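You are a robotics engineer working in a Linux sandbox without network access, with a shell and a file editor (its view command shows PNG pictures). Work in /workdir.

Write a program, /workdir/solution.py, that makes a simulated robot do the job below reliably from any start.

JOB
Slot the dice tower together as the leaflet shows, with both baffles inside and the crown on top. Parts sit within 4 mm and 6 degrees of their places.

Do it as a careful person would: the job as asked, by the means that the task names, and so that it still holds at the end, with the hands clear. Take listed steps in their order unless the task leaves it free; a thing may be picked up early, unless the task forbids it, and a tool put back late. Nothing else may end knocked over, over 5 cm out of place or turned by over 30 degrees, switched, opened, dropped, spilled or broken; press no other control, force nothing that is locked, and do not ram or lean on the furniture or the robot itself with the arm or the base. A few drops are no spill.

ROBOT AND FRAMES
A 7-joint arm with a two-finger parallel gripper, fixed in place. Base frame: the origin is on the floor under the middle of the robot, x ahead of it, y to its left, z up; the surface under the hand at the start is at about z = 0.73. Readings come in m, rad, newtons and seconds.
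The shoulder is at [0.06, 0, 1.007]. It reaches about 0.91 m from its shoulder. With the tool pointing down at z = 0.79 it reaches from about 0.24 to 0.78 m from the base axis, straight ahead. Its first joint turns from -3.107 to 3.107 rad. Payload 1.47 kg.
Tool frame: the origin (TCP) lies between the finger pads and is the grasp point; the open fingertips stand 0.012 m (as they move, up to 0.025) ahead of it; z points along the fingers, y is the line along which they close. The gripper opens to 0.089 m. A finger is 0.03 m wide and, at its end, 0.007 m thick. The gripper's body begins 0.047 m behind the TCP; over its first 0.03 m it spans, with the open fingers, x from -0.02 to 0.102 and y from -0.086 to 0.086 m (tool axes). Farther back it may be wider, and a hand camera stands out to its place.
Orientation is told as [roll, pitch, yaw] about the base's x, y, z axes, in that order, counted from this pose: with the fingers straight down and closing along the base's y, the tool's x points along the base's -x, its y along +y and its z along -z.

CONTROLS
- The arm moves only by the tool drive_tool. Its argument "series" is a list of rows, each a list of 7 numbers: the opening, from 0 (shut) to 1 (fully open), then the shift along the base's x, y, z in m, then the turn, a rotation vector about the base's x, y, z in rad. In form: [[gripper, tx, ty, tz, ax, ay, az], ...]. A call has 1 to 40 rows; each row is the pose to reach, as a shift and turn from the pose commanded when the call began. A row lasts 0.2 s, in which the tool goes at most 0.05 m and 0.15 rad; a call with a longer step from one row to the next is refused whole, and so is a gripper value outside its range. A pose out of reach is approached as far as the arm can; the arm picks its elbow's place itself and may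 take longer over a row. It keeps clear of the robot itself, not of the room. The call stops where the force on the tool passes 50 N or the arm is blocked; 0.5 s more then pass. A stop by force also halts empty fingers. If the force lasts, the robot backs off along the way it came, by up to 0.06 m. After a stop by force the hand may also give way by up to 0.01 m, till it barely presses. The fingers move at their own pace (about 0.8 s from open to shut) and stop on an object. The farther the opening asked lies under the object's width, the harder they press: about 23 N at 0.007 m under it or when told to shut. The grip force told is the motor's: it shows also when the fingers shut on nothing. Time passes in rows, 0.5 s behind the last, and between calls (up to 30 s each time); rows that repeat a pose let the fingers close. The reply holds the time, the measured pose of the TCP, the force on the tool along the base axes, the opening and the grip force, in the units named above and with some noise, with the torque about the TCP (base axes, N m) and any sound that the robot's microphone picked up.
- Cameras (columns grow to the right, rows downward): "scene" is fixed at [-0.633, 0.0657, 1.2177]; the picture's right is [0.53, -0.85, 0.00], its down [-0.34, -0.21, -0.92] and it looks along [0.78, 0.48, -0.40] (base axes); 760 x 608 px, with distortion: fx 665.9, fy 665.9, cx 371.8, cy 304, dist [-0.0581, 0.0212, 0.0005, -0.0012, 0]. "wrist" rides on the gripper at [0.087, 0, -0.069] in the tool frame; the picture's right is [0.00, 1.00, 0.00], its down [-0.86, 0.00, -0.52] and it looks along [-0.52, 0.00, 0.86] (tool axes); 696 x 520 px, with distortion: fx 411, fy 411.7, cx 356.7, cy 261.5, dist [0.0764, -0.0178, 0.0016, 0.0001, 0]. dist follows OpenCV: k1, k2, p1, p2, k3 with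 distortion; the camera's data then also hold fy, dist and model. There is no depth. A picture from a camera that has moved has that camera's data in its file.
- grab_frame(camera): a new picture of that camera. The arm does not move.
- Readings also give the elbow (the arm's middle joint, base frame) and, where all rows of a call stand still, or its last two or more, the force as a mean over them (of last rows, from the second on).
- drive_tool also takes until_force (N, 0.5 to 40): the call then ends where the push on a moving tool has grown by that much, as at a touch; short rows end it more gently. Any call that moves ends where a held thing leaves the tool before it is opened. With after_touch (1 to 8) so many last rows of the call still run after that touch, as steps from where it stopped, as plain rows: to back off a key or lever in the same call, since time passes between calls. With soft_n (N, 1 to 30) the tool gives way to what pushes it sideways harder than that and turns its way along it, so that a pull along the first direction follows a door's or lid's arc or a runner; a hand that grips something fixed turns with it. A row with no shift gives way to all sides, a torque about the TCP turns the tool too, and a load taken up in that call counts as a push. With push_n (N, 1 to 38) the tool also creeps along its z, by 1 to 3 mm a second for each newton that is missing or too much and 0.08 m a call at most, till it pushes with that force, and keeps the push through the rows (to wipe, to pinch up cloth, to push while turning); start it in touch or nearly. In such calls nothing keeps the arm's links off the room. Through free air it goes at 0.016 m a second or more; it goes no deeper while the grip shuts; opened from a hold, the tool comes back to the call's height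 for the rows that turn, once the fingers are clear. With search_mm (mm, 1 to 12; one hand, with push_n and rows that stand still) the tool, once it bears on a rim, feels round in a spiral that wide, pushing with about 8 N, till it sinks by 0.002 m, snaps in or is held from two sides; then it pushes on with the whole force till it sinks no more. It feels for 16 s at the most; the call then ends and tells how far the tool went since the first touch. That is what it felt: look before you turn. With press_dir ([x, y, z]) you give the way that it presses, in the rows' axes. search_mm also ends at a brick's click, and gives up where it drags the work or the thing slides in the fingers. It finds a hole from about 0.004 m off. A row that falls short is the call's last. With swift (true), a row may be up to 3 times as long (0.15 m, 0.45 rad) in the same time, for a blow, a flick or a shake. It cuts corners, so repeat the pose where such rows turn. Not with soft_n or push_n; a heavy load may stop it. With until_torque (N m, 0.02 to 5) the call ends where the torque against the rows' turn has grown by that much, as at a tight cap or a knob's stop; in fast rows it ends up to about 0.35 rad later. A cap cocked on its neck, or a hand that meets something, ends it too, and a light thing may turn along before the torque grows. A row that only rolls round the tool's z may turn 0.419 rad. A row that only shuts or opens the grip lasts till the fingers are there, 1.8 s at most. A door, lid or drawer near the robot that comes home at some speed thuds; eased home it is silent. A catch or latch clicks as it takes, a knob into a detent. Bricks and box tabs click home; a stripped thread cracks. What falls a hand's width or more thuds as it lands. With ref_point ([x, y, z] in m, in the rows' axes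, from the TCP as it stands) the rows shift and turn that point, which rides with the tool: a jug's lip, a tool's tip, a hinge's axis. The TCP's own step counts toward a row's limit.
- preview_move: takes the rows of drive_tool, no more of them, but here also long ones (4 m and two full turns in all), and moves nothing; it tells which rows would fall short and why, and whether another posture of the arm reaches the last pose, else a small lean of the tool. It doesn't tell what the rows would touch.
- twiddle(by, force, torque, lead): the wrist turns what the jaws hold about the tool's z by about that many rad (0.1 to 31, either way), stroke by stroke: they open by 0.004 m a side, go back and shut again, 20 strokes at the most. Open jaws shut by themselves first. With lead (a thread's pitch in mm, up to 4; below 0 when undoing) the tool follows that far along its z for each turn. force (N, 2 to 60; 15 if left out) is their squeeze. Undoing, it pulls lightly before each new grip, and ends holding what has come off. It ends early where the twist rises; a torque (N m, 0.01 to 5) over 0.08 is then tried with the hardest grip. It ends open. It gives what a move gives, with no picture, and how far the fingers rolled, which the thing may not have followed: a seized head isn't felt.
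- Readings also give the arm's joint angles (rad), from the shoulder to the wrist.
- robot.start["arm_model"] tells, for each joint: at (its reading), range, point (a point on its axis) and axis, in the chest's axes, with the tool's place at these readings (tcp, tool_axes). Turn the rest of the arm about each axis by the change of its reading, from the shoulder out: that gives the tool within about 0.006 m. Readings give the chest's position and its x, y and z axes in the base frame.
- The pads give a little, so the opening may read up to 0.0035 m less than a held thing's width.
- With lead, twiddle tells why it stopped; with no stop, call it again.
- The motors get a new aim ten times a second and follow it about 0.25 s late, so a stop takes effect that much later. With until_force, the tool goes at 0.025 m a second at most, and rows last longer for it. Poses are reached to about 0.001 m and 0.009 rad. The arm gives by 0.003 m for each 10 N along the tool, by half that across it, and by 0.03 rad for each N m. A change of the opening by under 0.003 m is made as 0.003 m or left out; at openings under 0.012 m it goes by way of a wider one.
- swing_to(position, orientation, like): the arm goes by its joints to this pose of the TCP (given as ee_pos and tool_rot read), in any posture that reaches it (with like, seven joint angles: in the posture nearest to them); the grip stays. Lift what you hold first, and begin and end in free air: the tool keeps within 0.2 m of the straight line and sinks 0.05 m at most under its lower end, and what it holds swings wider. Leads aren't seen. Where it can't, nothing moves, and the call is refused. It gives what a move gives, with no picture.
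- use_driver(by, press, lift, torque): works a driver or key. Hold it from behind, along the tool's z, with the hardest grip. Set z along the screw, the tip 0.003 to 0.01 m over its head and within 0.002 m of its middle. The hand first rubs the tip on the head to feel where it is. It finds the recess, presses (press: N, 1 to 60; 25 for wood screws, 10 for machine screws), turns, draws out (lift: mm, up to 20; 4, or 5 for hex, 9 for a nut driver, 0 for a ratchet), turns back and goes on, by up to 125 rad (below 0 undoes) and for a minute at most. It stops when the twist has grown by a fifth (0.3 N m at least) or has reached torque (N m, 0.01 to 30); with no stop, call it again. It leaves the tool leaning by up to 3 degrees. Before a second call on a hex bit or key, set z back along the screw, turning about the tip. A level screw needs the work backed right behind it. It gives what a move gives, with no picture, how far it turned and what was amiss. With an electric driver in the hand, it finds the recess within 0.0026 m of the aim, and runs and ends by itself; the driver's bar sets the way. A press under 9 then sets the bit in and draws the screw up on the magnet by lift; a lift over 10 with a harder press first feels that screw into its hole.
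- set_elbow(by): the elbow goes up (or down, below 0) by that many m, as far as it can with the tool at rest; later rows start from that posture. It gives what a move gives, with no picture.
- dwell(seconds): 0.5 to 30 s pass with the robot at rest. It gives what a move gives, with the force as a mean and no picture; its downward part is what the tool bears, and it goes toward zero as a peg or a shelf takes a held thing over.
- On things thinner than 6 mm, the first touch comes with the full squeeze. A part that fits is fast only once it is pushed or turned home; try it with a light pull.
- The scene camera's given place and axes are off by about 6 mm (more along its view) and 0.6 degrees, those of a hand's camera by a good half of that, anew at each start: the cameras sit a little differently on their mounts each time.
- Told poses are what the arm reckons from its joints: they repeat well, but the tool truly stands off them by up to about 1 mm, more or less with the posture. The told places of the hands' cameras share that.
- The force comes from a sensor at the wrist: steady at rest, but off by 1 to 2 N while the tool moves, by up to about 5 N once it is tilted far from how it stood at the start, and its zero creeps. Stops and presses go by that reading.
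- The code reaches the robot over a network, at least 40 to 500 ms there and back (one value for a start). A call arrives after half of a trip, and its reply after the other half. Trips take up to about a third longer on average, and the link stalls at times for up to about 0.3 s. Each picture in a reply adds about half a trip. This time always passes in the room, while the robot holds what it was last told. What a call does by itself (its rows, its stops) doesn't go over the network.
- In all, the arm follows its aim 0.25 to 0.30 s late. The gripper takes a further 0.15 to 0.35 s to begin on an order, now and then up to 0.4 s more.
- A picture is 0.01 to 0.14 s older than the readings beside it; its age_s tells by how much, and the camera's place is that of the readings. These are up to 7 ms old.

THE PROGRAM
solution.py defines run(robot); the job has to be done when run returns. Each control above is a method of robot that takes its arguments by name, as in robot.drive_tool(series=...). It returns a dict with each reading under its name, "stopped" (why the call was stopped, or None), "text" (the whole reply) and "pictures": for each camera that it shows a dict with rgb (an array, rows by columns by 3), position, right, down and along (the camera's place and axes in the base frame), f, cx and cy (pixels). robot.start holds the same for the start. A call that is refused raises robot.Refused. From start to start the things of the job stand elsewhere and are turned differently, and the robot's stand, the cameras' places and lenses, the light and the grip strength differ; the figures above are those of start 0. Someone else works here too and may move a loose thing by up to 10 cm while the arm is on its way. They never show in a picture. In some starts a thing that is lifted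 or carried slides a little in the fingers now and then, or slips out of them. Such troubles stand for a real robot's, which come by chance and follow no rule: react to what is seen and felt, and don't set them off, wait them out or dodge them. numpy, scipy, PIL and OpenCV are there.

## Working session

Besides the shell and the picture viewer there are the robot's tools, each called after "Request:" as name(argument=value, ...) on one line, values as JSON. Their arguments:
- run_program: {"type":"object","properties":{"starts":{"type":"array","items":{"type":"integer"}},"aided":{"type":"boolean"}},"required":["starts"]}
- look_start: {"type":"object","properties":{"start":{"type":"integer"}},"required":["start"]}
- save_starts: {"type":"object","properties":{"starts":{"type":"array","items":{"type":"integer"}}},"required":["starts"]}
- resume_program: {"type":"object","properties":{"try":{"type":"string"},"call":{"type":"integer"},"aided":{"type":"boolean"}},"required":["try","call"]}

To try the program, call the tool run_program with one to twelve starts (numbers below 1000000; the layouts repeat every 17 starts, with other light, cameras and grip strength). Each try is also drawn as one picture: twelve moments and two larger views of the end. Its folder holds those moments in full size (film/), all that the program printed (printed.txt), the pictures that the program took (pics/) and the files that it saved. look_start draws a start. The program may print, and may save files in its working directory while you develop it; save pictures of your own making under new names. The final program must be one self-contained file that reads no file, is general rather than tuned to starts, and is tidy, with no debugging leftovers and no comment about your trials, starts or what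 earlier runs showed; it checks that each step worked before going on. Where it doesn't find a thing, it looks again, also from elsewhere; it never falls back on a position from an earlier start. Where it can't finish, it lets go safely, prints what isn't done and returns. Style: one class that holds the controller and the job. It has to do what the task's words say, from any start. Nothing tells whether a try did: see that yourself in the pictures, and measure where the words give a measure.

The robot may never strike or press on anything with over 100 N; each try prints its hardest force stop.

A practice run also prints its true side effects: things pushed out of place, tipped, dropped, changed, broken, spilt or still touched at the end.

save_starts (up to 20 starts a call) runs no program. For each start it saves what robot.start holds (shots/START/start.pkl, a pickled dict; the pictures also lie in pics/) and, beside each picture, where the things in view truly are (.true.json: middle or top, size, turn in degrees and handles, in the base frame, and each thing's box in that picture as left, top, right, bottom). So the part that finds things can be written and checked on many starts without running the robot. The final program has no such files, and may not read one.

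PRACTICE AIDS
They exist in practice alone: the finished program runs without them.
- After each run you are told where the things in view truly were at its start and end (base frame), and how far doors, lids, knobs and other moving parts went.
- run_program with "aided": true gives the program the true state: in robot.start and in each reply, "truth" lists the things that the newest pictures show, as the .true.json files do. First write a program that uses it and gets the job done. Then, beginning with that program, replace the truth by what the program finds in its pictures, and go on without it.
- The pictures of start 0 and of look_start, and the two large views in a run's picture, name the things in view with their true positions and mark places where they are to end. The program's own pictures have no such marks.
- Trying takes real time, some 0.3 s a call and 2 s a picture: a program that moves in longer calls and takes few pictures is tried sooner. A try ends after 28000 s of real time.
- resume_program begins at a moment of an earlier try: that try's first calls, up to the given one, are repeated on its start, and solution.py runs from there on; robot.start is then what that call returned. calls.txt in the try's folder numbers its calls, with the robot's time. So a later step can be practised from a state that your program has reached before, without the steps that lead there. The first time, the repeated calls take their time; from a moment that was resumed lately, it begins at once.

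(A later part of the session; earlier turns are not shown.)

```bash
cd /workdir; cat runs/035_start80/log.txt | cut -c1-220; ls runs/035_start80
```

```text
> survey cpu 0
  #1 t1 3  [37.6 394.8 1077.0] F[0.0 0.1 0.0] w88.9 J[1.6 -0.3 0.0 2.0 0.0 1.4 -1.5] sw-1  
  #4 t11 39  [219.4 565.3 1079.9] F[0.1 0.1 0.0] w88.9 J[1.5 0.4 -0.1 1.3 -0.2 1.5 1.4] sw-7  
  #6 t14 7  [99.4 559.7 1097.4] F[0.0 0.4 0.1] w88.9 J[1.5 0.3 -0.0 1.3 0.0 1.6 1.5] sw-1  
  #7 t16 swing_to  [99.5 559.8 1097.2] F[0.1 0.3 0.5] w88.9 J[0.8 0.5 1.1 1.2 -0.4 1.6 1.7] sw72  
  #8 t21 21  [22.2 488.6 1159.8] F[0.5 1.0 -0.5] w88.9 J[0.9 -0.5 0.7 2.1 0.0 0.9 0.6] sw-96  
  #10 t28 28  [119.6 420.7 1069.7] F[0.1 0.1 0.2] w88.9 J[0.5 -0.3 0.8 1.9 0.2 1.4 1.9] sw-59  
  #12 t34 26  [46.9 465.0 1056.4] F[0.1 0.1 0.0] w88.9 J[0.8 -0.1 0.7 1.8 0.1 1.3 -0.2] sw-14  
  #13 t40 25  [-18.2 504.1 1044.4] F[-0.1 -0.2 -0.1] w88.9 J[0.9 0.1 0.9 1.7 -0.1 1.3 -2.1] sw27  
  #15 t44 12  [99.9 560.0 1096.7] F[0.3 0.1 0.0] w88.9 J[1.0 0.4 0.7 1.3 -0.2 1.6 -1.3] sw42  
  #16 t45 swing_to  [99.7 559.8 1096.7] F[0.1 -0.1 0.0] w88.9 J[0.8 0.5 1.1 1.2 -0.4 1.6 -1.2] sw76  
  #17 t48 10  [-139.3 552.3 1079.9] F[-0.2 0.1 0.2] w88.9 J[1.1 0.6 1.2 1.3 -0.3 1.5 -1.1] sw90  
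    hand_eye [-0.14, 0.49, -0.21, 0.15, -0.03, 0.4]
    fit0 find_board board v[3 4 5 6 7] share 0.56 n 1716 step [-0.21 1.28 -0.49 -0.01 0.02 -0.76]
    fit1 find_board board v[3 4 5 6 7] share 0.57 n 1716 step [0.01 0.0 -0.04 -0.01 0.01 -0.0]
    fit2 find_board board+second s+second s+lower ba+lower ba+blue end+red end  v[3 4 5 6 7] share 0.71 n 5593 step [-2.24 0.02 0.33 0.04 0.02 0.01]
     guess base fit3.. 77 38 34 -> [30.4, 626.3, 739.3, -2.8, 0.0, -0.0]
     guess crown fit9.. 57 84 40 39 34 38 -> [-1.6, 437.7, 738.9, 137.5, -0.1, 0.1]
  #19 t63 11  [-32.2 585.8 913.7] F[-0.1 -0.2 0.0] w88.9 J[1.0 0.7 1.1 1.6 -0.7 1.2 -1.6] sw118  
  #21 t69 25  [-12.6 511.5 913.0] F[0.0 -0.1 0.2] w88.9 J[1.0 0.4 0.8 1.9 -0.3 1.1 0.2] sw65  
  #23 t76 27  [97.2 592.7 913.7] F[-0.4 0.5 0.1] w88.9 J[1.2 0.5 0.4 1.6 -0.1 1.1 2.1] sw37  
    hand_eye [-0.51, -0.65, 0.02, 0.04, 0.02, 0.43]
    fit21 survey board v[3 4 5 6 7 8 9 10] share 0.63 n 1756 step [2.23 0.0 -0.64 -0.01 -0.01 -0.04]
     guess base fit22.. 77 77 38 34 -> [30.5, 626.5, 738.5, -2.8, -0.0, -0.0]
     guess crown fit30.. 83 56 83 35 33 35 32 -> [-1.7, 437.6, 738.3, 137.4, -0.1, 0.1]
     guess first side wall fit44.. 82 -> [-183.1, 661.5, 949.0, -2.9, 0.2, 0.2]
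     guess second side wall fit46.. 84 -> [246.7, 641.3, 948.4, -2.6, -0.1, 0.0]
     guess upper baffle fit48.. 84 -> [-192.1, 479.6, 780.3, 87.3, -0.1, 0.9]
     guess lower baffle fit50.. 93 -> [237.6, 459.2, 779.7, 87.4, -0.1, -1.3]
     guess blue end panel fit52.. 87 -> [-186.3, 591.8, 925.4, 87.4, 0.2, 0.0]
     guess red end panel fit54.. 84 -> [243.1, 571.4, 872.6, 86.9, 0.3, 0.3]
    fit56 survey board+base+second s+second s+lower ba+lower ba+blue end+red end +crown v[11] share 0.76 n 3095 step [-2.23 -1.75 -1.48 -0.08 -0.07 0.35]
      board [29.8, 571.3, 738.2, -2.7, 0.0, 0.0]
      base [30.5, 626.5, 738.5, -2.8, -0.0, -0.0]
      crown [-1.7, 437.6, 738.3, 137.4, -0.1, 0.1]
> site_base cpu 34
> take base cpu 36
     plan cost 20 grasp [-58.0, 0.0, 52.0, -0.0, 0.0, 180.0] tool [-27.0, 629.0, 791.0, -3.0, -0.0, -0.0] -> [105.0, 608.0, 790.0, 177.0, 0.0, 0.0] out [-0.0, 0.0, 50.0]
  #26 t100 3  [97.2 592.7 913.8] F[-0.2 0.1 0.1] w84.7 J[1.2 0.5 0.4 1.6 -0.1 1.1 2.1] sw37  
  #27 t102 8  [-27.7 629.2 855.8] F[0.2 0.0 0.2] w84.7 J[1.4 0.7 0.4 1.4 -0.3 1.1 1.9] sw50  
    fit57 approach base v[12] share 0.67 n 524 step [0.06 -0.0 -0.26 -0.12 -0.01 0.05]
  #29 t104 3  [-27.7 629.3 848.4] F[0.1 0.2 0.1] w84.7 J[1.4 0.7 0.4 1.4 -0.3 1.1 1.9] sw50  
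  #30 t107 12 5 [-27.4 629.4 797.2] F[0.0 0.1 0.3] w84.7 J[1.4 0.8 0.4 1.4 -0.4 1.0 2.0] sw52  
     arrived [0.01, -0.04, 0.06, -0.05, -0.03, -0.12]
  #31 t109 6 5 [-27.7 629.3 789.8] F[0.0 0.2 0.4] w84.7 J[1.4 0.8 0.4 1.4 -0.4 1.0 2.0] sw53  
     arrived [-0.29, 0.06, 0.46, -0.16, -0.03, -0.12]
  #32 t111 3  [-27.4 628.9 791.3] F[-1.4 -0.2 1.7] w63.8 J[1.4 0.8 0.4 1.5 -0.4 1.0 2.0] sw53  
     arrived [0.14, 0.42, -1.23, 0.19, -0.02, 0.16]
  #33 t115 15  [-27.4 628.9 840.7] F[-0.2 -0.1 -4.4] w63.8 J[1.4 0.7 0.5 1.4 -0.4 1.1 2.0] sw54  
     load fit58.. 65 65 50 30 27 27 26 29 49 change [-0.1, -0.2, -1.0, 0.0, -0.1, -0.2] centre [29.0, 627.0, 821.0]
  #36 t126 25  [43.9 551.9 867.8] F[-0.6 -0.1 -4.5] w63.8 J[1.0 0.5 0.7 1.8 -0.4 1.0 0.5] sw75  
  #37 t131 24  [104.3 607.4 840.7] F[-0.1 -0.1 -4.5] w63.8 J[0.8 0.8 0.9 1.5 -0.7 1.1 -1.2] sw117  
     load fit67.. 73 72 47 37 31 30 28 29 61 change [0.0, -0.1, -0.1, 0.1, -0.1, 0.1] centre [47.0, 611.0, 821.0]
> set_down cpu 42
  #40 t136 10 8 [105.3 607.5 795.7] F[-0.2 0.0 -4.3] w63.8 J[0.8 0.9 0.9 1.6 -0.8 1.1 -1.2] sw120  
     arrived [-0.84, 0.11, 0.65, 0.27, 0.11, 0.21]
  #41 t137 5 8 [104.1 607.4 791.5] F[-0.1 0.1 -3.4] w63.8 J[0.8 0.9 0.9 1.6 -0.8 1.0 -1.2] sw121  
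     arrived [0.36, -0.04, -0.65, -0.08, -0.01, -0.25]
> let_go cpu 42
  #42 t139 3  [104.6 607.4 791.2] F[0.1 0.1 0.2] w84.7 J[0.8 0.9 0.9 1.6 -0.8 1.0 -1.2] sw121  
  #43 t143 15  [104.5 607.7 855.9] F[0.0 0.2 -0.1] w84.7 J[0.8 0.8 0.9 1.5 -0.7 1.2 -1.2] sw114  
> inspect_tower cpu 42
  #44 t147 14  [18.1 547.1 917.4] F[0.0 0.3 0.0] w84.7 J[0.6 0.6 1.3 1.9 -0.8 1.1 -1.8] sw131  
  #46 t153 24  [-4.7 643.7 916.8] F[-0.2 0.0 -0.3] w84.7 J[1.3 0.8 0.7 1.2 -0.8 1.4 -0.3] sw70  
    fit76 inspect_tower base v[17 18] share 0.78 n 1638 step [1.48 0.04 0.5 0.01 0.06 0.05]
      board [29.8, 571.3, 738.2, -2.7, 0.0, 0.0]
      base [44.9, 610.4, 738.8, 177.5, 0.0, -0.1]
      crown [-1.7, 437.6, 738.3, 137.4, -0.1, 0.1]
> set_part first side wall cpu 43
> take first side wall cpu 43
     plan cost 25 grasp [0.0, 0.0, -24.0, 180.0, 0.0, 180.0] tool [247.0, 641.0, 924.0, 177.0, 0.0, -0.0] -> [101.0, 647.0, 937.0, -2.0, 0.0, -0.0] out [-0.0, -0.0, 30.0]
  #48 t157 10  [99.9 560.0 1097.3] F[-0.2 0.1 0.1] w84.7 J[0.8 0.5 1.0 1.2 -0.4 1.6 -0.7] sw64  
  #49 t158 swing_to  [99.9 559.6 1097.5] F[-0.2 0.6 0.2] w84.7 J[1.5 0.3 0.1 1.2 -0.0 1.6 -0.9] sw3  
  #50 t161 3  [100.1 559.6 1097.2] F[-0.1 0.3 0.2] w15.6 J[1.5 0.3 0.1 1.2 -0.0 1.6 -0.9] sw3  
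  #51 t163 10  [246.9 642.1 989.1] F[-0.2 0.0 0.1] w15.6 J[1.2 0.8 0.1 0.8 -0.1 1.5 -1.8] sw8  
    fit77 approach second s v[19] share 0.86 n 212 step [-0.46 -0.37 -0.13 -0.05 -0.01 -0.17]
  #53 t165 3  [245.9 640.5 982.1] F[0.1 0.0 0.6] w15.6 J[1.2 0.8 0.1 0.9 -0.1 1.5 -1.8] sw8  
  #54 t168 12 5 [246.2 641.2 931.5] F[-0.2 0.0 0.1] w15.6 J[1.2 0.8 0.1 1.0 -0.1 1.3 -1.8] sw12  
     arrived [0.04, 0.21, -0.25, -0.12, 0.23, -0.03]
  #55 t170 6 5 [246.3 641.1 924.8] F[-0.1 0.1 0.7] w15.6 J[1.2 0.8 0.1 1.1 -0.1 1.3 -1.8] sw12  
     arrived [-0.05, 0.11, -0.55, -0.12, 0.23, -0.03]
  #56 t172 3  [246.3 641.2 924.7] F[-0.1 0.0 0.2] w6.1 J[1.2 0.8 0.1 1.1 -0.1 1.3 -1.8] sw12  
  #57 t175 10  [246.5 641.4 954.3] F[-0.1 0.3 -0.7] w6.1 J[1.2 0.8 0.1 1.0 -0.1 1.4 -1.8] sw11  
     load fit78.. 56 66 76 78 78 62 54 53 82 change [0.2, 0.2, -14.2, 0.1, 0.1, 0.0] centre [247.0, 641.0, 859.0]
  #60 t178 7  [246.1 648.6 962.3] F[-0.3 0.3 -0.8] w6.1 J[1.2 0.8 0.1 0.9 -0.1 1.5 -1.8] sw9  
> set_down cpu 44
  #61 t179 2 8 [246.1 648.5 959.8] F[-0.3 0.1 -0.4] w6.1 J[1.2 0.8 0.1 0.9 -0.1 1.5 -1.8] sw10  
     arrived [0.3, -0.27, -0.34, 0.03, -0.17, -0.05]
  #62 t181 5 8 [246.2 648.9 954.3] F[-0.2 0.1 0.4] w6.1 J[1.2 0.8 0.1 0.9 -0.1 1.4 -1.8] sw10  
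     arrived [0.22, 0.14, -0.34, 0.03, -0.17, -0.05]
> let_go cpu 44
  #63 t183 3  [246.2 648.9 953.8] F[0.0 0.5 0.1] w16.0 J[1.2 0.8 0.1 0.9 -0.1 1.4 -1.8] sw10  
  #64 t184 3 5 [246.2 649.5 947.4] F[-0.2 0.2 -0.1] w16.0 J[1.2 0.8 0.2 0.9 -0.1 1.4 -1.8] sw10  
     arrived [0.2, 0.36, -0.31, -0.15, 0.4, 0.03]
  #65 t186 6 5 [246.6 649.0 939.6] F[0.1 0.3 -0.1] w16.0 J[1.2 0.8 0.1 0.9 -0.1 1.4 -1.8] sw11  
     arrived [-0.19, -0.11, 0.49, 0.08, -0.12, 0.14]
  #66 t188 3  [246.6 649.0 939.6] F[-0.3 0.2 0.0] w6.1 J[1.2 0.8 0.1 0.9 -0.1 1.4 -1.8] sw11  
  #67 t190 10  [246.4 649.0 969.6] F[0.0 0.2 -0.7] w6.1 J[1.2 0.8 0.2 0.8 -0.1 1.5 -1.8] sw9  
     load fit87.. 83 82 62 49 49 49 41 42 79 change [-0.2, 0.2, 0.5, -0.1, 0.2, -0.2] centre [247.0, 649.0, 889.0]
  #70 t213 29  [62.0 622.1 1065.7] F[-0.3 0.3 -0.6] w6.1 J[1.6 0.6 0.0 0.9 -0.0 1.6 -0.5] sw2  
  #71 t219 29  [101.4 647.4 1006.5] F[-0.2 0.0 -0.5] w6.1 J[1.7 0.7 -0.3 1.0 0.2 1.5 1.5] sw-21  
> insert first side wall cpu 59
> align first side wall cpu 59
     load fit96.. 85 85 56 50 46 45 39 40 75 change [-0.3, -0.1, 0.4, 0.1, -0.0, -0.0] centre [101.0, 647.0, 926.0]
    fit105 align base v[24] share 0.80 n 656 step [-0.16 0.16 0.02 0.02 -0.01 0.01]
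  #74 t222 6  [101.0 646.4 998.4] F[0.1 0.2 -0.4] w6.1 J[1.7 0.7 -0.3 1.0 0.2 1.5 1.5] sw-22  
  #75 t229 27 7 [101.0 646.7 967.8] F[-0.1 0.2 -0.4] w6.1 J[1.7 0.7 -0.3 1.1 0.2 1.4 1.5] sw-24  
     arrived [0.03, -0.06, 0.22, 0.07, -0.11, 0.02]
  #76 t230 3 7 [101.1 646.9 962.8] F[0.0 0.2 -0.3] w6.1 J[1.7 0.7 -0.3 1.1 0.2 1.4 1.5] sw-24  
     arrived [0.12, -0.26, 0.22, 0.07, -0.11, 0.02]
> align first side wall cpu 60
     load fit106.. 82 83 56 51 45 45 38 39 77 change [-0.2, -0.0, 0.1, 0.1, -0.1, -0.0] centre [100.0, 647.0, 883.0]
    fit115 align base v[26] share 0.77 n 614 step [-0.18 -0.31 -0.1 0.01 -0.02 0.0]
  #79 t233 6  [92.1 647.6 962.4] F[-0.1 0.2 -0.4] w6.1 J[1.7 0.7 -0.3 1.1 0.1 1.4 1.5] sw-26  
  #80 t236 9 7 [91.6 647.3 953.6] F[-0.2 0.2 -0.6] w6.1 J[1.7 0.7 -0.3 1.2 0.1 1.3 1.5] sw-27  
     arrived [0.0, 0.07, -0.25, 0.03, -0.16, 0.08]
  #81 t238 6 7 [86.8 647.3 953.7] F[1.9 0.2 0.0] w6.1 J[1.8 0.7 -0.3 1.2 0.1 1.3 1.5] sw-27  
     arrived [0.71, 0.28, -0.3, 0.03, 0.42, 0.08]
  #82 t241 13 7 [98.7 647.2 947.9] F[0.7 -0.2 -0.5] w6.1 J[1.7 0.7 -0.3 1.2 0.2 1.3 1.5] sw-26  
     arrived [-0.32, -0.13, -0.05, 0.02, 0.29, 0.08]
  #83 t243 6 7 [100.4 647.2 936.3] F[0.0 -0.1 1.0] w6.1 J[1.7 0.7 -0.3 1.2 0.2 1.3 1.5] sw-26  
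     arrived [-0.62, -0.19, -0.45, 0.02, -0.11, 0.08]
> let_go cpu 61
  #84 t245 3  [100.3 647.3 935.4] F[-0.2 0.2 0.2] w16.0 J[1.7 0.7 -0.3 1.2 0.2 1.3 1.5] sw-26  
  #85 t248 15  [100.3 646.8 1000.3] F[-0.2 0.2 0.2] w16.0 J[1.7 0.7 -0.3 1.0 0.2 1.5 1.5] sw-23  
> inspect_tower cpu 61
  #86 t252 14  [156.5 531.4 1037.1] F[-0.2 0.1 0.0] w16.0 J[1.8 0.1 -0.5 1.7 0.2 1.2 2.2] sw-14  
  #88 t257 20  [164.2 627.9 1051.7] F[-0.1 0.4 0.1] w16.0 J[1.5 0.5 -0.3 1.1 0.2 1.4 0.6] sw-19  
    fit116 inspect_tower base v[28 29] share 0.77 n 1566 step [0.06 0.02 0.05 0.05 0.03 0.04]
    fit117 inspect_tower second s v[28 29] share 0.81 n 789 step [-0.19 -0.12 -0.2 0.08 -0.04 -0.1]
      board [29.8, 571.3, 738.2, -2.7, 0.0, 0.0]
      base [45.1, 610.4, 738.8, 177.6, 0.0, 0.0]
      first side wall [-0.2, -0.1, -0.2, 0.1, -0.0, -0.1]
      crown [-1.7, 437.6, 738.3, 137.4, -0.1, 0.1]
> set_part second side wall cpu 61
> take second side wall cpu 62
     plan cost 67 grasp [0.0, 0.0, -14.8, 180.0, -16.0, 180.0] tool [-183.0, 662.0, 934.0, 177.0, 1.0, 16.0] -> [98.0, 569.0, 946.0, -2.0, -1.0, -16.0] out [0.0, -0.0, 30.0]
  #90 t260 6  [99.7 560.4 1097.2] F[-0.3 0.5 -0.1] w16.0 J[1.7 0.3 -0.3 1.3 0.1 1.6 0.8] sw-14  
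  #91 t263 swing_to  [99.7 560.9 1097.1] F[-0.3 0.1 0.1] w16.0 J[0.8 0.5 1.0 1.2 -0.4 1.6 1.0] sw64  
  #92 t264 3  [99.6 560.9 1097.0] F[-0.4 -0.1 0.0] w16.0 J[0.8 0.5 1.0 1.2 -0.4 1.6 1.0] sw64  
  #93 t271 31  [-164.7 659.8 996.5] F[-0.2 0.6 0.5] w16.0 J[1.4 1.1 1.2 0.7 -0.7 1.5 -1.0] sw55  
    fit118 approach second s v[30] share 0.64 n 150 step [-0.45 -0.15 -0.11 -0.06 0.0 0.24]
  #95 t273 3  [-167.6 660.6 989.8] F[-0.2 0.4 0.5] w16.0 J[1.4 1.1 1.2 0.8 -0.7 1.5 -1.0] sw59  
  #96 t276 12 5 [-182.0 661.2 940.9] F[-0.2 0.4 0.6] w16.0 J[1.4 1.1 1.2 0.9 -0.8 1.4 -0.9] sw78  
     arrived [0.37, -0.12, 0.04, 0.03, 0.05, -0.08]
  #97 t278 6 5 [-183.5 661.5 934.4] F[-0.2 0.3 0.3] w16.0 J[1.4 1.1 1.2 0.9 -0.8 1.4 -0.9] sw80  
     arrived [0.0, 0.09, -0.29, 0.03, 0.05, -0.08]
  #98 t280 3  [-183.6 661.4 934.6] F[-0.1 0.3 0.5] w6.1 J[1.4 1.1 1.2 0.9 -0.8 1.4 -0.9] sw79  
  #99 t282 10  [-183.7 661.0 964.5] F[-0.1 0.5 -0.5] w6.1 J[1.4 1.1 1.2 0.8 -0.7 1.5 -1.0] sw66  
     load fit119.. 79 80 60 54 48 47 43 39 66 change [-0.3, 0.2, -0.1, 0.0, -0.6, -0.2] centre [-184.0, 661.0, 874.0]
  #102 t291 29  [-27.4 602.7 1060.2] F[-0.1 0.1 -0.6] w6.1 J[1.2 0.7 0.9 1.0 -0.6 1.7 0.7] sw64  
  #103 t297 28  [97.8 569.5 1016.1] F[-0.3 0.1 -0.7] w6.1 J[1.1 0.4 0.7 1.5 -0.5 1.4 1.9] sw52  
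> insert second side wall cpu 63
> align second side wall cpu 63
     load fit128.. 80 78 79 52 48 45 41 35 64 change [1.0, -0.1, -2.7, -0.1, 2.3, -0.0] centre [100.0, 570.0, 923.0]
    fit137 align base v[33] share 0.79 n 404 step [0.18 0.03 -0.01 0.0 0.0 -0.05]
  #106 t300 4  [98.7 569.4 1010.7] F[-0.4 0.3 -0.7] w6.1 J[1.1 0.4 0.7 1.5 -0.5 1.4 1.9] sw52  
  #107 t306 26 7 [98.9 569.3 981.0] F[0.0 0.1 -1.1] w6.1 J[1.1 0.4 0.7 1.6 -0.5 1.3 1.9] sw55  
     arrived [0.47, -0.14, -0.01, -0.07, -0.22, 0.06]
  #108 t307 3 7 [98.6 569.3 975.5] F[-0.2 0.4 -0.9] w6.1 J[1.0 0.4 0.7 1.6 -0.5 1.3 1.9] sw55  
     arrived [0.05, -0.13, 0.4, 0.31, -0.05, 0.12]
> align second side wall cpu 64
     load fit138.. 84 80 58 53 51 46 40 40 72 change [0.1, 0.1, -0.1, 0.0, -0.1, 0.1] centre [97.0, 570.0, 882.0]
    fit147 align base v[35] share 0.69 n 391 step [-0.03 -0.05 -0.01 0.0 -0.01 -0.06]
  #111 t310 6  [108.7 568.9 975.1] F[-0.3 0.1 -0.8] w6.1 J[1.0 0.4 0.7 1.6 -0.5 1.3 1.8] sw59  
  #112 t313 9 7 [108.6 568.6 967.2] F[-0.1 0.0 -0.7] w6.1 J[1.0 0.4 0.7 1.6 -0.5 1.3 1.8] sw60  
     arrived [-0.12, 0.25, -0.82, 0.03, 0.16, -0.15]
  #113 t315 6 7 [114.0 568.3 966.1] F[-1.3 0.2 -0.6] w6.1 J[1.0 0.4 0.7 1.6 -0.5 1.3 1.8] sw60  
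     arrived [-0.41, 0.31, 0.25, 0.14, -0.24, -0.09]
  #114 t318 14 7 [101.0 569.4 960.9] F[-1.2 0.3 -0.8] w6.1 J[1.0 0.4 0.7 1.6 -0.6 1.3 1.9] sw61  
     arrived [0.4, -0.22, 0.13, -0.17, -0.06, 0.02]
  #115 t320 6 7 [99.0 569.3 949.2] F[0.6 0.2 -0.7] w6.1 J[1.0 0.5 0.7 1.6 -0.6 1.3 1.9] sw62  
     arrived [0.48, -0.03, -0.16, -0.11, 0.45, 0.02]
> let_go cpu 65
  #116 t322 3  [98.6 569.0 949.1] F[-0.1 0.2 -0.3] w16.0 J[1.0 0.4 0.7 1.6 -0.6 1.3 1.9] sw61  
  #117 t326 15  [98.3 569.1 1014.0] F[0.0 0.1 -0.6] w16.0 J[1.0 0.4 0.7 1.5 -0.5 1.4 1.9] sw53  
> inspect_tower cpu 65
  #118 t330 16  [156.2 531.7 1037.4] F[-0.3 0.6 0.3] w16.0 J[0.7 0.1 0.6 1.7 0.1 1.2 2.3] sw18  
  #120 t335 20  [163.8 628.6 1051.6] F[-0.1 0.4 0.6] w16.0 J[0.9 0.6 0.8 1.1 -0.4 1.5 0.9] sw59  
    fit148 inspect_tower base v[37 38] share 0.80 n 1092 step [0.23 0.23 -0.31 0.01 -0.03 0.11]
    fit149 inspect_tower second s v[37 38] share 0.81 n 710 step [-0.04 -0.22 -0.25 0.06 -0.03 -0.14]
    fit150 inspect_tower second s v[37 38] share 0.83 n 770 step [0.65 -0.11 0.04 0.04 -0.03 -0.2]
      board [29.8, 571.3, 738.2, -2.7, 0.0, 0.0]
      base [44.7, 610.2, 738.5, 177.6, -0.0, 0.0]
      first side wall [-0.0, -0.2, -0.3, 0.1, -0.0, -0.1]
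      second side wall [0.6, -0.1, 0.0, 0.0, -0.0, -0.2]
      crown [-1.7, 437.6, 738.3, 137.4, -0.1, 0.1]
> set_part upper baffle cpu 66
> take upper baffle cpu 66
     plan cost 57 grasp [0.0, 0.0, 3.0, 180.0, 0.0, 180.0] tool [238.0, 459.0, 783.0, -93.0, 0.0, -1.0] -> [131.0, 607.0, 900.0, 87.0, 2.0, 55.0] out [-1.0, -0.0, 30.0]
< truncated lines 191-1183 >
...1107 inspect_tower lower ba v[215 216] share 0.73 n 128 step [0.31 1.14 1.16 -0.02 0.07 0.08]
      board [29.6, 571.2, 738.4, -2.7, 0.0, 0.0]
      base [44.2, 610.1, 738.8, 177.8, -0.1, -0.0]
      first side wall [0.2, -0.5, -0.6, 0.1, -0.0, -0.1]
      second side wall [0.3, 0.3, -0.5, -0.1, -0.0, -0.2]
      upper baffle [0.4, -0.5, 0.5, 0.7, -0.0, -0.2]
      lower baffle [0.3, 1.1, 1.2, -0.0, 0.1, 0.1]
      crown [-1.8, 437.6, 738.5, 137.5, -0.1, 0.0]
> set_part blue end panel cpu 528
> retrieve blue end panel cpu 528
> drag blue end panel cpu 532
  #702 t2361 6  [99.5 559.8 1096.7] F[0.7 0.2 -0.2] w88.5 J[1.0 0.4 0.6 1.3 -0.2 1.6 1.0] sw38  
  #703 t2363 swing_to  [99.6 559.5 1097.7] F[0.8 -0.3 0.1] w88.5 J[0.8 0.5 1.1 1.2 -0.5 1.6 1.1] sw76  
  #704 t2365 3  [99.6 559.5 1097.2] F[0.5 0.0 0.1] w0.0 J[0.8 0.5 1.1 1.2 -0.5 1.6 1.1] sw76  
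  #705 t2372 25  [-34.0 678.6 982.1] F[0.9 0.3 0.2] w0.0 J[1.1 0.9 1.2 1.1 -1.0 1.4 -0.6] sw100  
  #706 t2377 24  [-23.8 714.1 820.4] F[0.8 0.7 0.3] w0.0 J[1.0 1.2 1.2 1.3 -1.4 1.1 -2.2] sw142  
  #707 t2381 13 4 [-21.0 730.6 779.5] F[0.9 0.6 0.3] w0.0 J[1.1 1.3 1.1 1.2 -1.4 1.0 -2.2] sw128  
     arrived [-0.5, 0.25, -0.15, -0.07, -0.11, 0.28]
  #708 t2383 9 4 [-20.9 730.5 772.9] F[0.7 0.4 0.7] w0.0 J[1.1 1.3 1.1 1.2 -1.4 1.0 -2.2] sw129 stopped in row 8: the force on the tool changed by as much as was asked; the commanded pose now lies on the row's line, as f
     NOT ARRIVED [-1.92, 0.13, -4.31, 0.05, -0.11, 0.28]
  #709 t2391 35  [-119.8 742.3 772.6] F[3.8 -0.6 5.9] w0.0 J[1.4 1.3 1.0 0.9 -1.4 1.1 -2.2] sw89  
     arrived [0.4, -0.42, 0.17, 0.24, 0.51, -0.59]
  #710 t2393 8  [-120.7 743.1 790.9] F[1.1 0.8 0.0] w0.0 J[1.4 1.3 1.1 1.0 -1.3 1.1 -2.2] sw89  
     arrived [-0.03, 1.03, 1.81, -0.19, -0.11, 0.11]
> examine blue end panel cpu 533
  #711 t2398 18  [-147.0 696.3 883.4] F[1.0 0.7 0.0] w0.0 J[1.3 1.1 1.1 1.2 -1.1 1.2 -1.0] sw112  
     arrived [0.58, -0.39, 1.13, -0.2, -0.36, 0.26]
  #713 t2406 35  [-79.4 713.8 883.9] F[0.8 0.7 0.1] w0.0 J[1.3 1.0 0.8 1.1 -0.8 1.0 1.8] sw80  
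     guess blue end panel fit1108.. 13 23 20 13 -> None
!! SETBACK the blue end panel has tipped or turned
> regroup cpu 534
> put_back cpu 534
  #715 t2408 3  [-79.7 713.6 883.7] F[0.8 0.7 0.2] w9.9 J[1.3 1.0 0.8 1.1 -0.8 1.0 1.8] sw80  
  #716 t2411 12  [-79.2 701.0 932.5] F[0.4 0.5 -0.2] w9.9 J[1.3 0.9 0.9 1.2 -0.8 1.1 1.8] sw83  
  #717 t2414 12  [99.3 559.6 1096.5] F[0.7 0.3 0.3] w9.9 J[0.8 0.5 1.0 1.2 -0.4 1.6 1.4] sw72  
  #718 t2417 swing_to  [99.1 559.5 1096.8] F[0.6 0.5 0.1] w9.9 J[1.5 0.3 0.1 1.3 -0.0 1.6 1.2] sw3  
> survey cpu 534
  #719 t2419 3  [99.3 559.4 1096.5] F[0.6 0.1 0.1] w88.9 J[1.5 0.3 0.1 1.3 -0.0 1.6 1.2] sw3  
  #720 t2421 8  [194.1 579.5 1031.1] F[0.7 0.4 0.1] w88.9 J[1.4 0.4 -0.0 1.4 -0.2 1.3 1.4] sw-1  
  #722 t2424 6  [99.6 560.1 1097.3] F[0.5 0.2 0.0] w88.9 J[1.5 0.3 0.1 1.3 -0.0 1.6 1.5] sw3  
  #723 t2426 swing_to  [100.3 560.4 1097.9] F[0.7 0.5 -0.2] w88.9 J[0.8 0.5 1.1 1.2 -0.4 1.6 1.7] sw74  
  #724 t2431 20  [12.8 499.8 1159.0] F[1.0 0.9 -0.2] w88.9 J[1.0 -0.4 0.7 2.0 -0.0 0.9 0.6] sw-82  
  #726 t2438 28  [89.1 448.3 1026.2] F[0.4 0.4 0.1] w88.9 J[0.6 -0.2 0.8 2.0 0.1 1.3 2.0] sw-34  
  #728 t2444 26  [26.5 482.8 1035.4] F[0.8 0.4 0.2] w88.9 J[0.8 0.0 0.9 1.8 -0.0 1.3 -0.1] sw3  
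  #729 t2450 25  [-27.4 514.2 1043.6] F[0.7 0.5 -0.1] w88.9 J[0.8 0.3 1.1 1.6 -0.2 1.4 -2.0] sw53  
  #731 t2454 13  [99.6 560.5 1096.4] F[0.8 0.4 0.0] w88.9 J[0.9 0.4 0.8 1.2 -0.3 1.6 -1.3] sw52  
  #732 t2455 swing_to  [99.8 560.2 1097.0] F[0.9 0.4 0.1] w88.9 J[0.8 0.5 1.1 1.2 -0.5 1.6 -1.2] sw76  
  #733 t2458 11  [-134.9 560.9 1030.5] F[0.5 0.6 0.5] w88.9 J[1.0 0.6 1.2 1.4 -0.4 1.4 -1.1] sw102  
     arrived [0.25, -0.38, 1.17, -0.13, 0.39, -0.02]
    hand_eye [-0.03, 0.28, -0.81, 0.14, -0.01, 0.44]
    fit1116 survey board v[219 220 221 222 223] share 0.62 n 1397 step [-3.81 0.04 0.46 -0.0 -0.01 -0.1]
     guess base fit1117.. 77 77 38 34 -> [44.7, 610.0, 739.6, 177.7, -0.0, -0.1]
     guess crown fit1125.. 86 60 86 38 36 37 87 -> [-1.8, 437.5, 738.9, 137.4, -0.0, 0.0]
  #735 t2471 11  [-19.0 571.4 913.4] F[0.4 0.2 0.4] w88.9 J[0.9 0.7 1.1 1.7 -0.7 1.2 -1.5] sw122  
  #737 t2478 29  [-22.6 510.9 912.5] F[0.9 0.2 -0.1] w88.9 J[1.1 0.4 0.8 1.8 -0.4 1.2 0.5] sw62  
  #739 t2485 28  [165.6 545.2 1004.2] F[0.8 0.3 0.2] w88.9 J[0.9 0.3 0.5 1.6 -0.1 1.3 1.9] sw29  
    hand_eye [-0.42, 0.45, -1.14, 0.14, 0.03, 0.37]
    fit1139 survey board v[219 220 221 222 223 224 225 226] share 0.62 n 1825 step [-0.05 -0.02 0.41 0.0 -0.01 0.09]
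     guess base fit1140.. 74 74 33 32 -> [44.6, 610.1, 739.9, 177.7, 0.0, -0.1]
     guess crown fit1148.. 86 57 86 36 31 31 33 -> [-1.6, 437.4, 739.4, 137.5, 0.1, 0.1]
> search blue end panel cpu 562
     guess blue end panel fit1162.. 83 82 83 83 82 58 66 43 82 42 -> [43.5, 766.1, 741.6, -67.6, -0.8, -90.1]
> examine blue end panel cpu 567
  #741 t2511 23  [-8.2 564.9 1021.5] F[0.8 0.4 -0.2] w88.9 J[1.0 0.3 0.8 1.7 -0.2 1.1 0.6] sw43  
  #742 t2517 23  [-71.7 692.6 884.6] F[0.8 0.7 0.0] w88.9 J[1.2 0.9 0.9 1.3 -0.8 1.0 -1.1] sw99  
  #744 t2525 37  [-29.3 707.6 890.0] F[0.9 0.4 -0.2] w88.9 J[1.6 0.8 0.3 1.2 -0.5 1.0 1.7] sw33  
     guess blue end panel fit1182.. 77 64 64 77 -> [43.5, 766.2, 741.3, 112.4, 0.7, 90.1]
     guess red end panel fit1190.. 77 -> [242.8, 571.4, 874.4, 87.1, 0.1, 0.2]
    fit1192 survey board+base+second s+second s+lower ba+lower ba+blue end+red end +crown v[229] share 0.78 n 2686 step [-0.15 0.11 -0.9 -0.01 0.06 0.04]
      board [25.7, 571.4, 739.3, -2.7, 0.0, 0.0]
      base [44.6, 610.1, 739.9, 177.7, 0.0, -0.1]
      first side wall [-0.0, -0.0, -0.0, 0.0, 0.0, -0.0]
      second side wall [-0.0, 0.0, -0.0, -0.0, 0.0, -0.0]
      upper baffle [0.0, 0.0, 0.0, 0.0, 0.0, -0.0]
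      lower baffle [0.0, 0.0, 0.0, -0.0, -0.0, 0.0]
      crown [-1.6, 437.4, 739.4, 137.5, 0.1, 0.1]
> inspect_tower cpu 571
  #747 t2534 20  [156.4 530.5 1039.7] F[0.8 0.5 0.0] w88.9 J[1.1 0.1 0.2 1.7 0.1 1.2 2.2] sw4  
  #749 t2539 20  [163.5 628.7 1052.4] F[0.8 0.4 0.2] w88.9 J[1.1 0.6 0.4 1.1 -0.1 1.4 0.8] sw26  
    fit1193 inspect_tower base v[230 231] share 0.79 n 1083 step [0.25 0.29 -0.55 0.01 -0.03 0.05]
    fit1194 inspect_tower second s v[230 231] share 0.85 n 693 step [0.01 -0.72 -0.32 0.1 0.01 -0.12]
    fit1195 inspect_tower second s v[230 231] share 0.83 n 756 step [0.06 -0.07 -0.02 -0.07 -0.11 -0.12]
    fit1196 inspect_tower lower ba v[230 231] share 0.86 n 179 step [0.04 -0.6 0.59 0.5 0.05 -0.13]
    fit1197 inspect_tower lower ba v[230 231] share 0.77 n 124 step [0.11 1.22 1.22 -0.04 0.15 0.09]
      board [25.7, 571.4, 739.3, -2.7, 0.0, 0.0]
      base [44.3, 609.8, 739.4, 177.8, -0.0, -0.1]
      first side wall [0.0, -0.7, -0.3, 0.1, 0.0, -0.1]
      second side wall [0.1, -0.1, -0.0, -0.1, -0.1, -0.1]
      upper baffle [0.0, -0.6, 0.6, 0.5, 0.0, -0.1]
      lower baffle [0.1, 1.2, 1.2, -0.0, 0.1, 0.1]
      crown [-1.6, 437.4, 739.4, 137.5, 0.1, 0.1]
> set_part blue end panel cpu 573
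> retrieve blue end panel cpu 573
> drag blue end panel cpu 576
  #751 t2545 3  [163.5 628.6 1052.3] F[0.7 0.4 -0.1] w0.0 J[1.1 0.6 0.4 1.1 -0.1 1.4 0.8] sw26  
  #752 t2552 23  [2.3 621.2 1013.4] F[0.8 0.4 -0.1] w0.0 J[1.2 0.4 0.7 1.5 -0.4 1.1 -0.4] sw51  
  #753 t2557 22  [-49.1 720.7 821.1] F[1.0 0.3 0.3] w0.0 J[1.4 1.0 0.7 1.2 -1.0 1.0 -2.0] sw79  
  #754 t2561 13 4 [-40.5 734.7 779.3] F[1.0 0.5 -0.2] w0.0 J[1.4 1.1 0.6 1.1 -1.0 0.9 -2.0] sw73  
     arrived [0.36, -0.09, -0.32, -0.19, 0.06, -0.2]
  #755 t2563 8 4 [-40.1 735.2 773.0] F[1.3 0.1 0.4] w0.0 J[1.4 1.1 0.6 1.1 -1.0 0.9 -2.0] sw72 stopped in row 7: the force on the tool changed by as much as was asked; the commanded pose now lies on the row's line, as fa
     NOT ARRIVED [-1.84, -0.19, -4.52, -0.19, 0.18, -0.2]
  #756 t2566 12  [-16.8 724.6 773.0] F[-2.5 1.4 5.8] w0.0 J[1.3 1.1 0.6 1.2 -1.0 0.9 -1.9] sw81  
     arrived [0.61, 4.36, -0.21, -0.22, -0.4, 0.48]
  #757 t2568 8  [-13.7 722.6 786.8] F[1.0 0.3 -0.3] w0.0 J[1.3 1.0 0.6 1.2 -1.0 0.9 -2.0] sw81  
     NOT ARRIVED [2.3, -3.74, 5.73, 0.59, 0.11, -0.11]
> examine blue end panel cpu 578
  #758 t2572 15  [-46.8 691.8 886.2] F[0.9 0.2 0.0] w0.0 J[1.3 0.9 0.7 1.1 -0.6 1.2 -1.4] sw70  
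  #760 t2581 37  [83.8 700.9 980.4] F[1.0 0.4 0.0] w0.0 J[1.3 0.6 0.3 1.2 -0.1 1.0 1.1] sw24  
     guess blue end panel fit1198.. 76 66 60 75 -> [63.2, 758.0, 744.2, 110.9, 1.5, 88.4]
!! SETBACK the blue end panel can't be taken where it lies
> regroup cpu 580
> put_back cpu 580
  #762 t2584 3  [83.9 700.9 980.4] F[0.7 0.5 0.0] w9.9 J[1.3 0.6 0.3 1.2 -0.1 1.0 1.1] sw24  
  #763 t2587 12  [86.4 687.9 1028.8] F[0.8 0.5 -0.1] w9.9 J[1.3 0.6 0.3 1.2 -0.1 1.2 1.1] sw21  
  #764 t2590 7  [99.7 559.5 1096.6] F[0.5 0.0 0.0] w9.9 J[1.3 0.3 0.3 1.2 -0.1 1.6 1.1] sw17  
  #765 t2591 swing_to  [99.8 559.0 1097.1] F[0.8 0.2 -0.2] w9.9 J[1.5 0.3 0.0 1.3 -0.0 1.6 1.0] sw3  
> survey cpu 580
  #766 t2593 3  [99.8 559.0 1096.9] F[1.0 0.4 -0.1] w88.9 J[1.5 0.3 0.0 1.3 -0.0 1.6 1.0] sw3  
  #767 t2596 13  [242.1 565.7 1031.8] F[0.9 0.0 -0.3] w88.9 J[1.4 0.4 -0.1 1.3 -0.2 1.4 1.7] sw-8  
  #769 t2603 28  [10.0 497.4 1159.4] F[1.2 1.0 -0.3] w88.9 J[1.7 -0.3 0.1 2.1 -0.3 0.8 0.5] sw-11  
  #771 t2611 33  [43.9 407.1 1027.8] F[0.9 0.2 0.1] w88.9 J[1.3 -0.3 0.2 2.1 0.1 1.2 2.4] sw-18  
  #773 t2617 26  [2.9 493.9 1036.4] F[1.0 0.2 0.1] w88.9 J[1.4 0.1 0.3 1.8 -0.0 1.3 0.2] sw4  
  #774 t2623 25  [-31.9 570.3 1044.4] F[0.7 0.0 -0.2] w88.9 J[1.4 0.4 0.4 1.4 -0.2 1.4 -1.8] sw25  
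  #776 t2626 10  [100.1 559.9 1097.3] F[0.7 -0.2 -0.3] w88.9 J[1.3 0.3 0.3 1.3 -0.1 1.6 -1.4] sw15  
  #777 t2628 swing_to  [101.0 560.1 1096.9] F[1.4 0.0 -0.2] w88.9 J[0.8 0.5 1.0 1.2 -0.4 1.6 -1.2] sw70  
  #778 t2631 12  [-188.7 589.9 1032.2] F[0.7 0.0 0.3] w88.9 J[1.3 0.8 1.0 1.1 -0.4 1.5 -0.9] sw76  
    hand_eye [-0.35, 0.33, -0.56, 0.11, 0.01, 0.36]
    fit1206 survey board v[234 235 236 237 238] share 0.64 n 1371 step [-0.11 0.05 -0.37 -0.01 -0.01 0.01]
     guess base fit1207.. 78 78 33 34 -> [44.4, 609.9, 739.8, 177.8, 0.0, -0.1]
     guess crown fit1215.. 83 56 83 34 36 37 36 -> [-1.7, 437.6, 739.1, 137.6, -0.3, 0.0]
  #780 t2643 10  [-27.2 588.1 914.2] F[0.9 0.1 -0.2] w88.9 J[1.0 0.7 1.0 1.5 -0.7 1.3 -1.3] sw106  
  #782 t2650 26  [7.0 511.7 913.8] F[0.9 -0.2 0.0] w88.9 J[1.0 0.3 0.7 1.9 -0.2 1.1 0.4] sw52  
  #784 t2658 29  [144.4 515.4 1004.4] F[0.9 -0.1 0.1] w88.9 J[1.0 0.1 0.4 1.8 -0.0 1.2 2.2] sw14  
    hand_eye [-0.3, -0.11, -0.61, 0.07, 0.02, 0.37]
    fit1229 survey board v[234 235 236 237 238 239 240 241] share 0.63 n 1882 step [3.9 0.01 -0.03 0.01 0.01 -0.01]
     guess base fit1230.. 75 76 35 29 -> [44.3, 610.0, 739.4, 177.7, -0.1, -0.1]
     guess crown fit1238.. 82 53 82 32 35 35 36 -> [-1.8, 437.5, 738.9, 137.5, -0.1, 0.0]
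     guess blue end panel fit1252.. 86 -> [62.6, 757.6, 741.7, 110.8, 1.0, 90.0]
     guess red end panel fit1254.. 85 -> [242.9, 571.3, 873.9, 87.0, 0.0, 0.1]
    fit1256 survey board+base+second s+second s+lower ba+lower ba+blue end+red end +crown v[242] share 0.81 n 2699 step [0.34 -0.19 0.64 -0.0 0.03 0.01]
      board [29.5, 571.3, 738.9, -2.7, 0.0, 0.0]
      base [44.3, 610.0, 739.4, 177.7, -0.1, -0.1]
      first side wall [0.0, 0.0, 0.0, 0.0, 0.0, 0.0]
      second side wall [0.0, 0.0, -0.0, -0.0, 0.0, 0.0]
      upper baffle [0.0, 0.0, 0.0, -0.0, 0.0, -0.0]
      lower baffle [0.0, 0.0, 0.0, 0.0, -0.0, 0.0]
      crown [-1.8, 437.5, 738.9, 137.5, -0.1, 0.0]
> inspect_tower cpu 608
  #787 t2674 6  [155.4 530.8 1038.5] F[0.8 0.0 0.2] w88.9 J[1.0 0.1 0.4 1.8 0.1 1.2 2.3] sw10  
  #789 t2680 21  [163.0 628.6 1051.7] F[0.9 0.0 0.2] w88.9 J[1.0 0.6 0.6 1.1 -0.2 1.4 0.8] sw41  
    fit1257 inspect_tower base v[243 244] share 0.83 n 1083 step [-0.08 0.2 0.05 0.01 -0.01 0.07]
    fit1258 inspect_tower second s v[243 244] share 0.82 n 691 step [0.17 -0.46 -0.51 0.1 0.03 -0.14]
    fit1259 inspect_tower second s v[243 244] share 0.81 n 756 step [0.23 0.15 -0.33 -0.14 -0.04 -0.19]
    fit1260 inspect_tower lower ba v[243 244] share 0.89 n 180 step [0.4 -0.77 0.81 0.67 0.03 -0.1]
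    fit1261 inspect_tower lower ba v[243 244] share 0.80 n 124 step [0.28 1.44 1.25 0.01 0.08 0.04]
      board [29.5, 571.3, 738.9, -2.7, 0.0, 0.0]
      base [44.3, 609.8, 739.4, 177.8, -0.1, -0.0]
      first side wall [0.2, -0.5, -0.5, 0.1, 0.0, -0.1]
      second side wall [0.2, 0.1, -0.3, -0.1, -0.0, -0.2]
      upper baffle [0.4, -0.8, 0.8, 0.7, 0.0, -0.1]
      lower baffle [0.3, 1.4, 1.3, 0.0, 0.1, 0.0]
      crown [-1.8, 437.5, 738.9, 137.5, -0.1, 0.0]
> set_part blue end panel cpu 609
> retrieve blue end panel cpu 609
> drag blue end panel cpu 612
  #791 t2686 6  [100.3 559.0 1096.9] F[1.3 0.2 -0.2] w88.9 J[1.1 0.4 0.6 1.3 -0.2 1.6 0.9] sw35  
  #792 t2687 swing_to  [100.6 559.0 1097.7] F[1.2 -0.1 0.3] w88.9 J[0.8 0.5 1.1 1.2 -0.5 1.6 1.1] sw76  
  #793 t2690 3  [100.3 559.0 1097.3] F[0.8 -0.2 -0.1] w0.0 J[0.8 0.5 1.1 1.2 -0.5 1.6 1.1] sw76  
  #794 t2696 25  [-15.3 648.9 982.9] F[1.5 0.2 0.0] w0.0 J[1.0 0.8 1.2 1.3 -0.9 1.4 -0.3] sw115  
  #795 t2702 24  [-27.0 712.1 820.9] F[1.3 0.3 0.1] w0.0 J[1.0 1.2 1.2 1.3 -1.4 1.1 -2.2] sw142  
  #796 t2705 13 4 [-24.0 729.8 779.3] F[1.1 0.2 0.2] w0.0 J[1.1 1.3 1.1 1.2 -1.4 1.0 -2.2] sw130  
     arrived [-0.33, 0.2, 0.17, 0.14, 0.12, -0.09]
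  #797 t2707 8 4 [-24.2 729.7 772.9] F[1.5 0.0 0.7] w0.0 J[1.1 1.3 1.1 1.2 -1.4 1.0 -2.2] sw129 stopped in row 8: the force on the tool changed by as much as was asked; the commanded pose now lies on the row's line, as f
     NOT ARRIVED [-1.77, 0.38, -4.2, 0.14, 0.12, -0.09]
  #798 t2712 21  [-81.8 741.6 772.7] F[4.1 -1.4 5.8] w0.0 J[1.3 1.3 1.1 1.0 -1.4 1.1 -2.2] sw106  
     arrived [-0.56, -1.2, 0.42, 0.11, -0.0, -0.0]
  #799 t2714 8  [-83.2 740.9 789.8] F[0.9 0.1 -0.4] w0.0 J[1.3 1.3 1.1 1.1 -1.4 1.1 -2.2] sw107  
     arrived [1.86, 1.27, 2.4, -0.11, -0.11, 0.0]
> examine blue end panel cpu 613
  #800 t2719 19  [-112.4 695.9 882.6] F[0.9 0.2 -0.1] w0.0 J[1.2 1.1 1.2 1.2 -1.1 1.2 -1.0] sw123  
     arrived [1.31, -0.78, 2.08, -0.16, -0.16, -0.27]
  #802 t2728 35  [-44.9 710.2 883.1] F[0.9 0.3 0.2] w0.0 J[1.2 1.0 0.9 1.2 -0.9 1.0 1.8] sw94  
     arrived [-1.21, -0.12, 1.75, -0.01, 0.12, 0.07]
     guess blue end panel fit1262.. 20 20 20 20 -> None
!! SETBACK the blue end panel has tipped or turned
> put_back cpu 614
> regroup cpu 614
> put_back cpu 614
  #804 t2730 3  [-44.9 710.2 883.1] F[1.0 0.5 0.2] w9.9 J[1.2 1.0 0.9 1.2 -0.9 1.0 1.8] sw94  
     arrived [-0.9, -0.09, 1.31, -0.01, 0.09, 0.06]
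  #805 t2733 12  [-45.3 697.1 930.6] F[1.2 0.4 -0.1] w9.9 J[1.2 0.9 0.9 1.3 -0.8 1.1 1.8] sw93  
  #806 t2736 11  [99.8 559.8 1096.3] F[0.9 -0.1 -0.1] w9.9 J[0.8 0.5 1.1 1.2 -0.5 1.6 1.5] sw77  
  #807 t2738 swing_to  [99.0 559.7 1097.2] F[1.3 0.0 -0.1] w9.9 J[1.5 0.3 0.1 1.3 -0.0 1.6 1.2] sw3  
calls.txt
film
film.png
fits.pkl
log.txt
pics
printed.txt
solution.py
states.pkl
```

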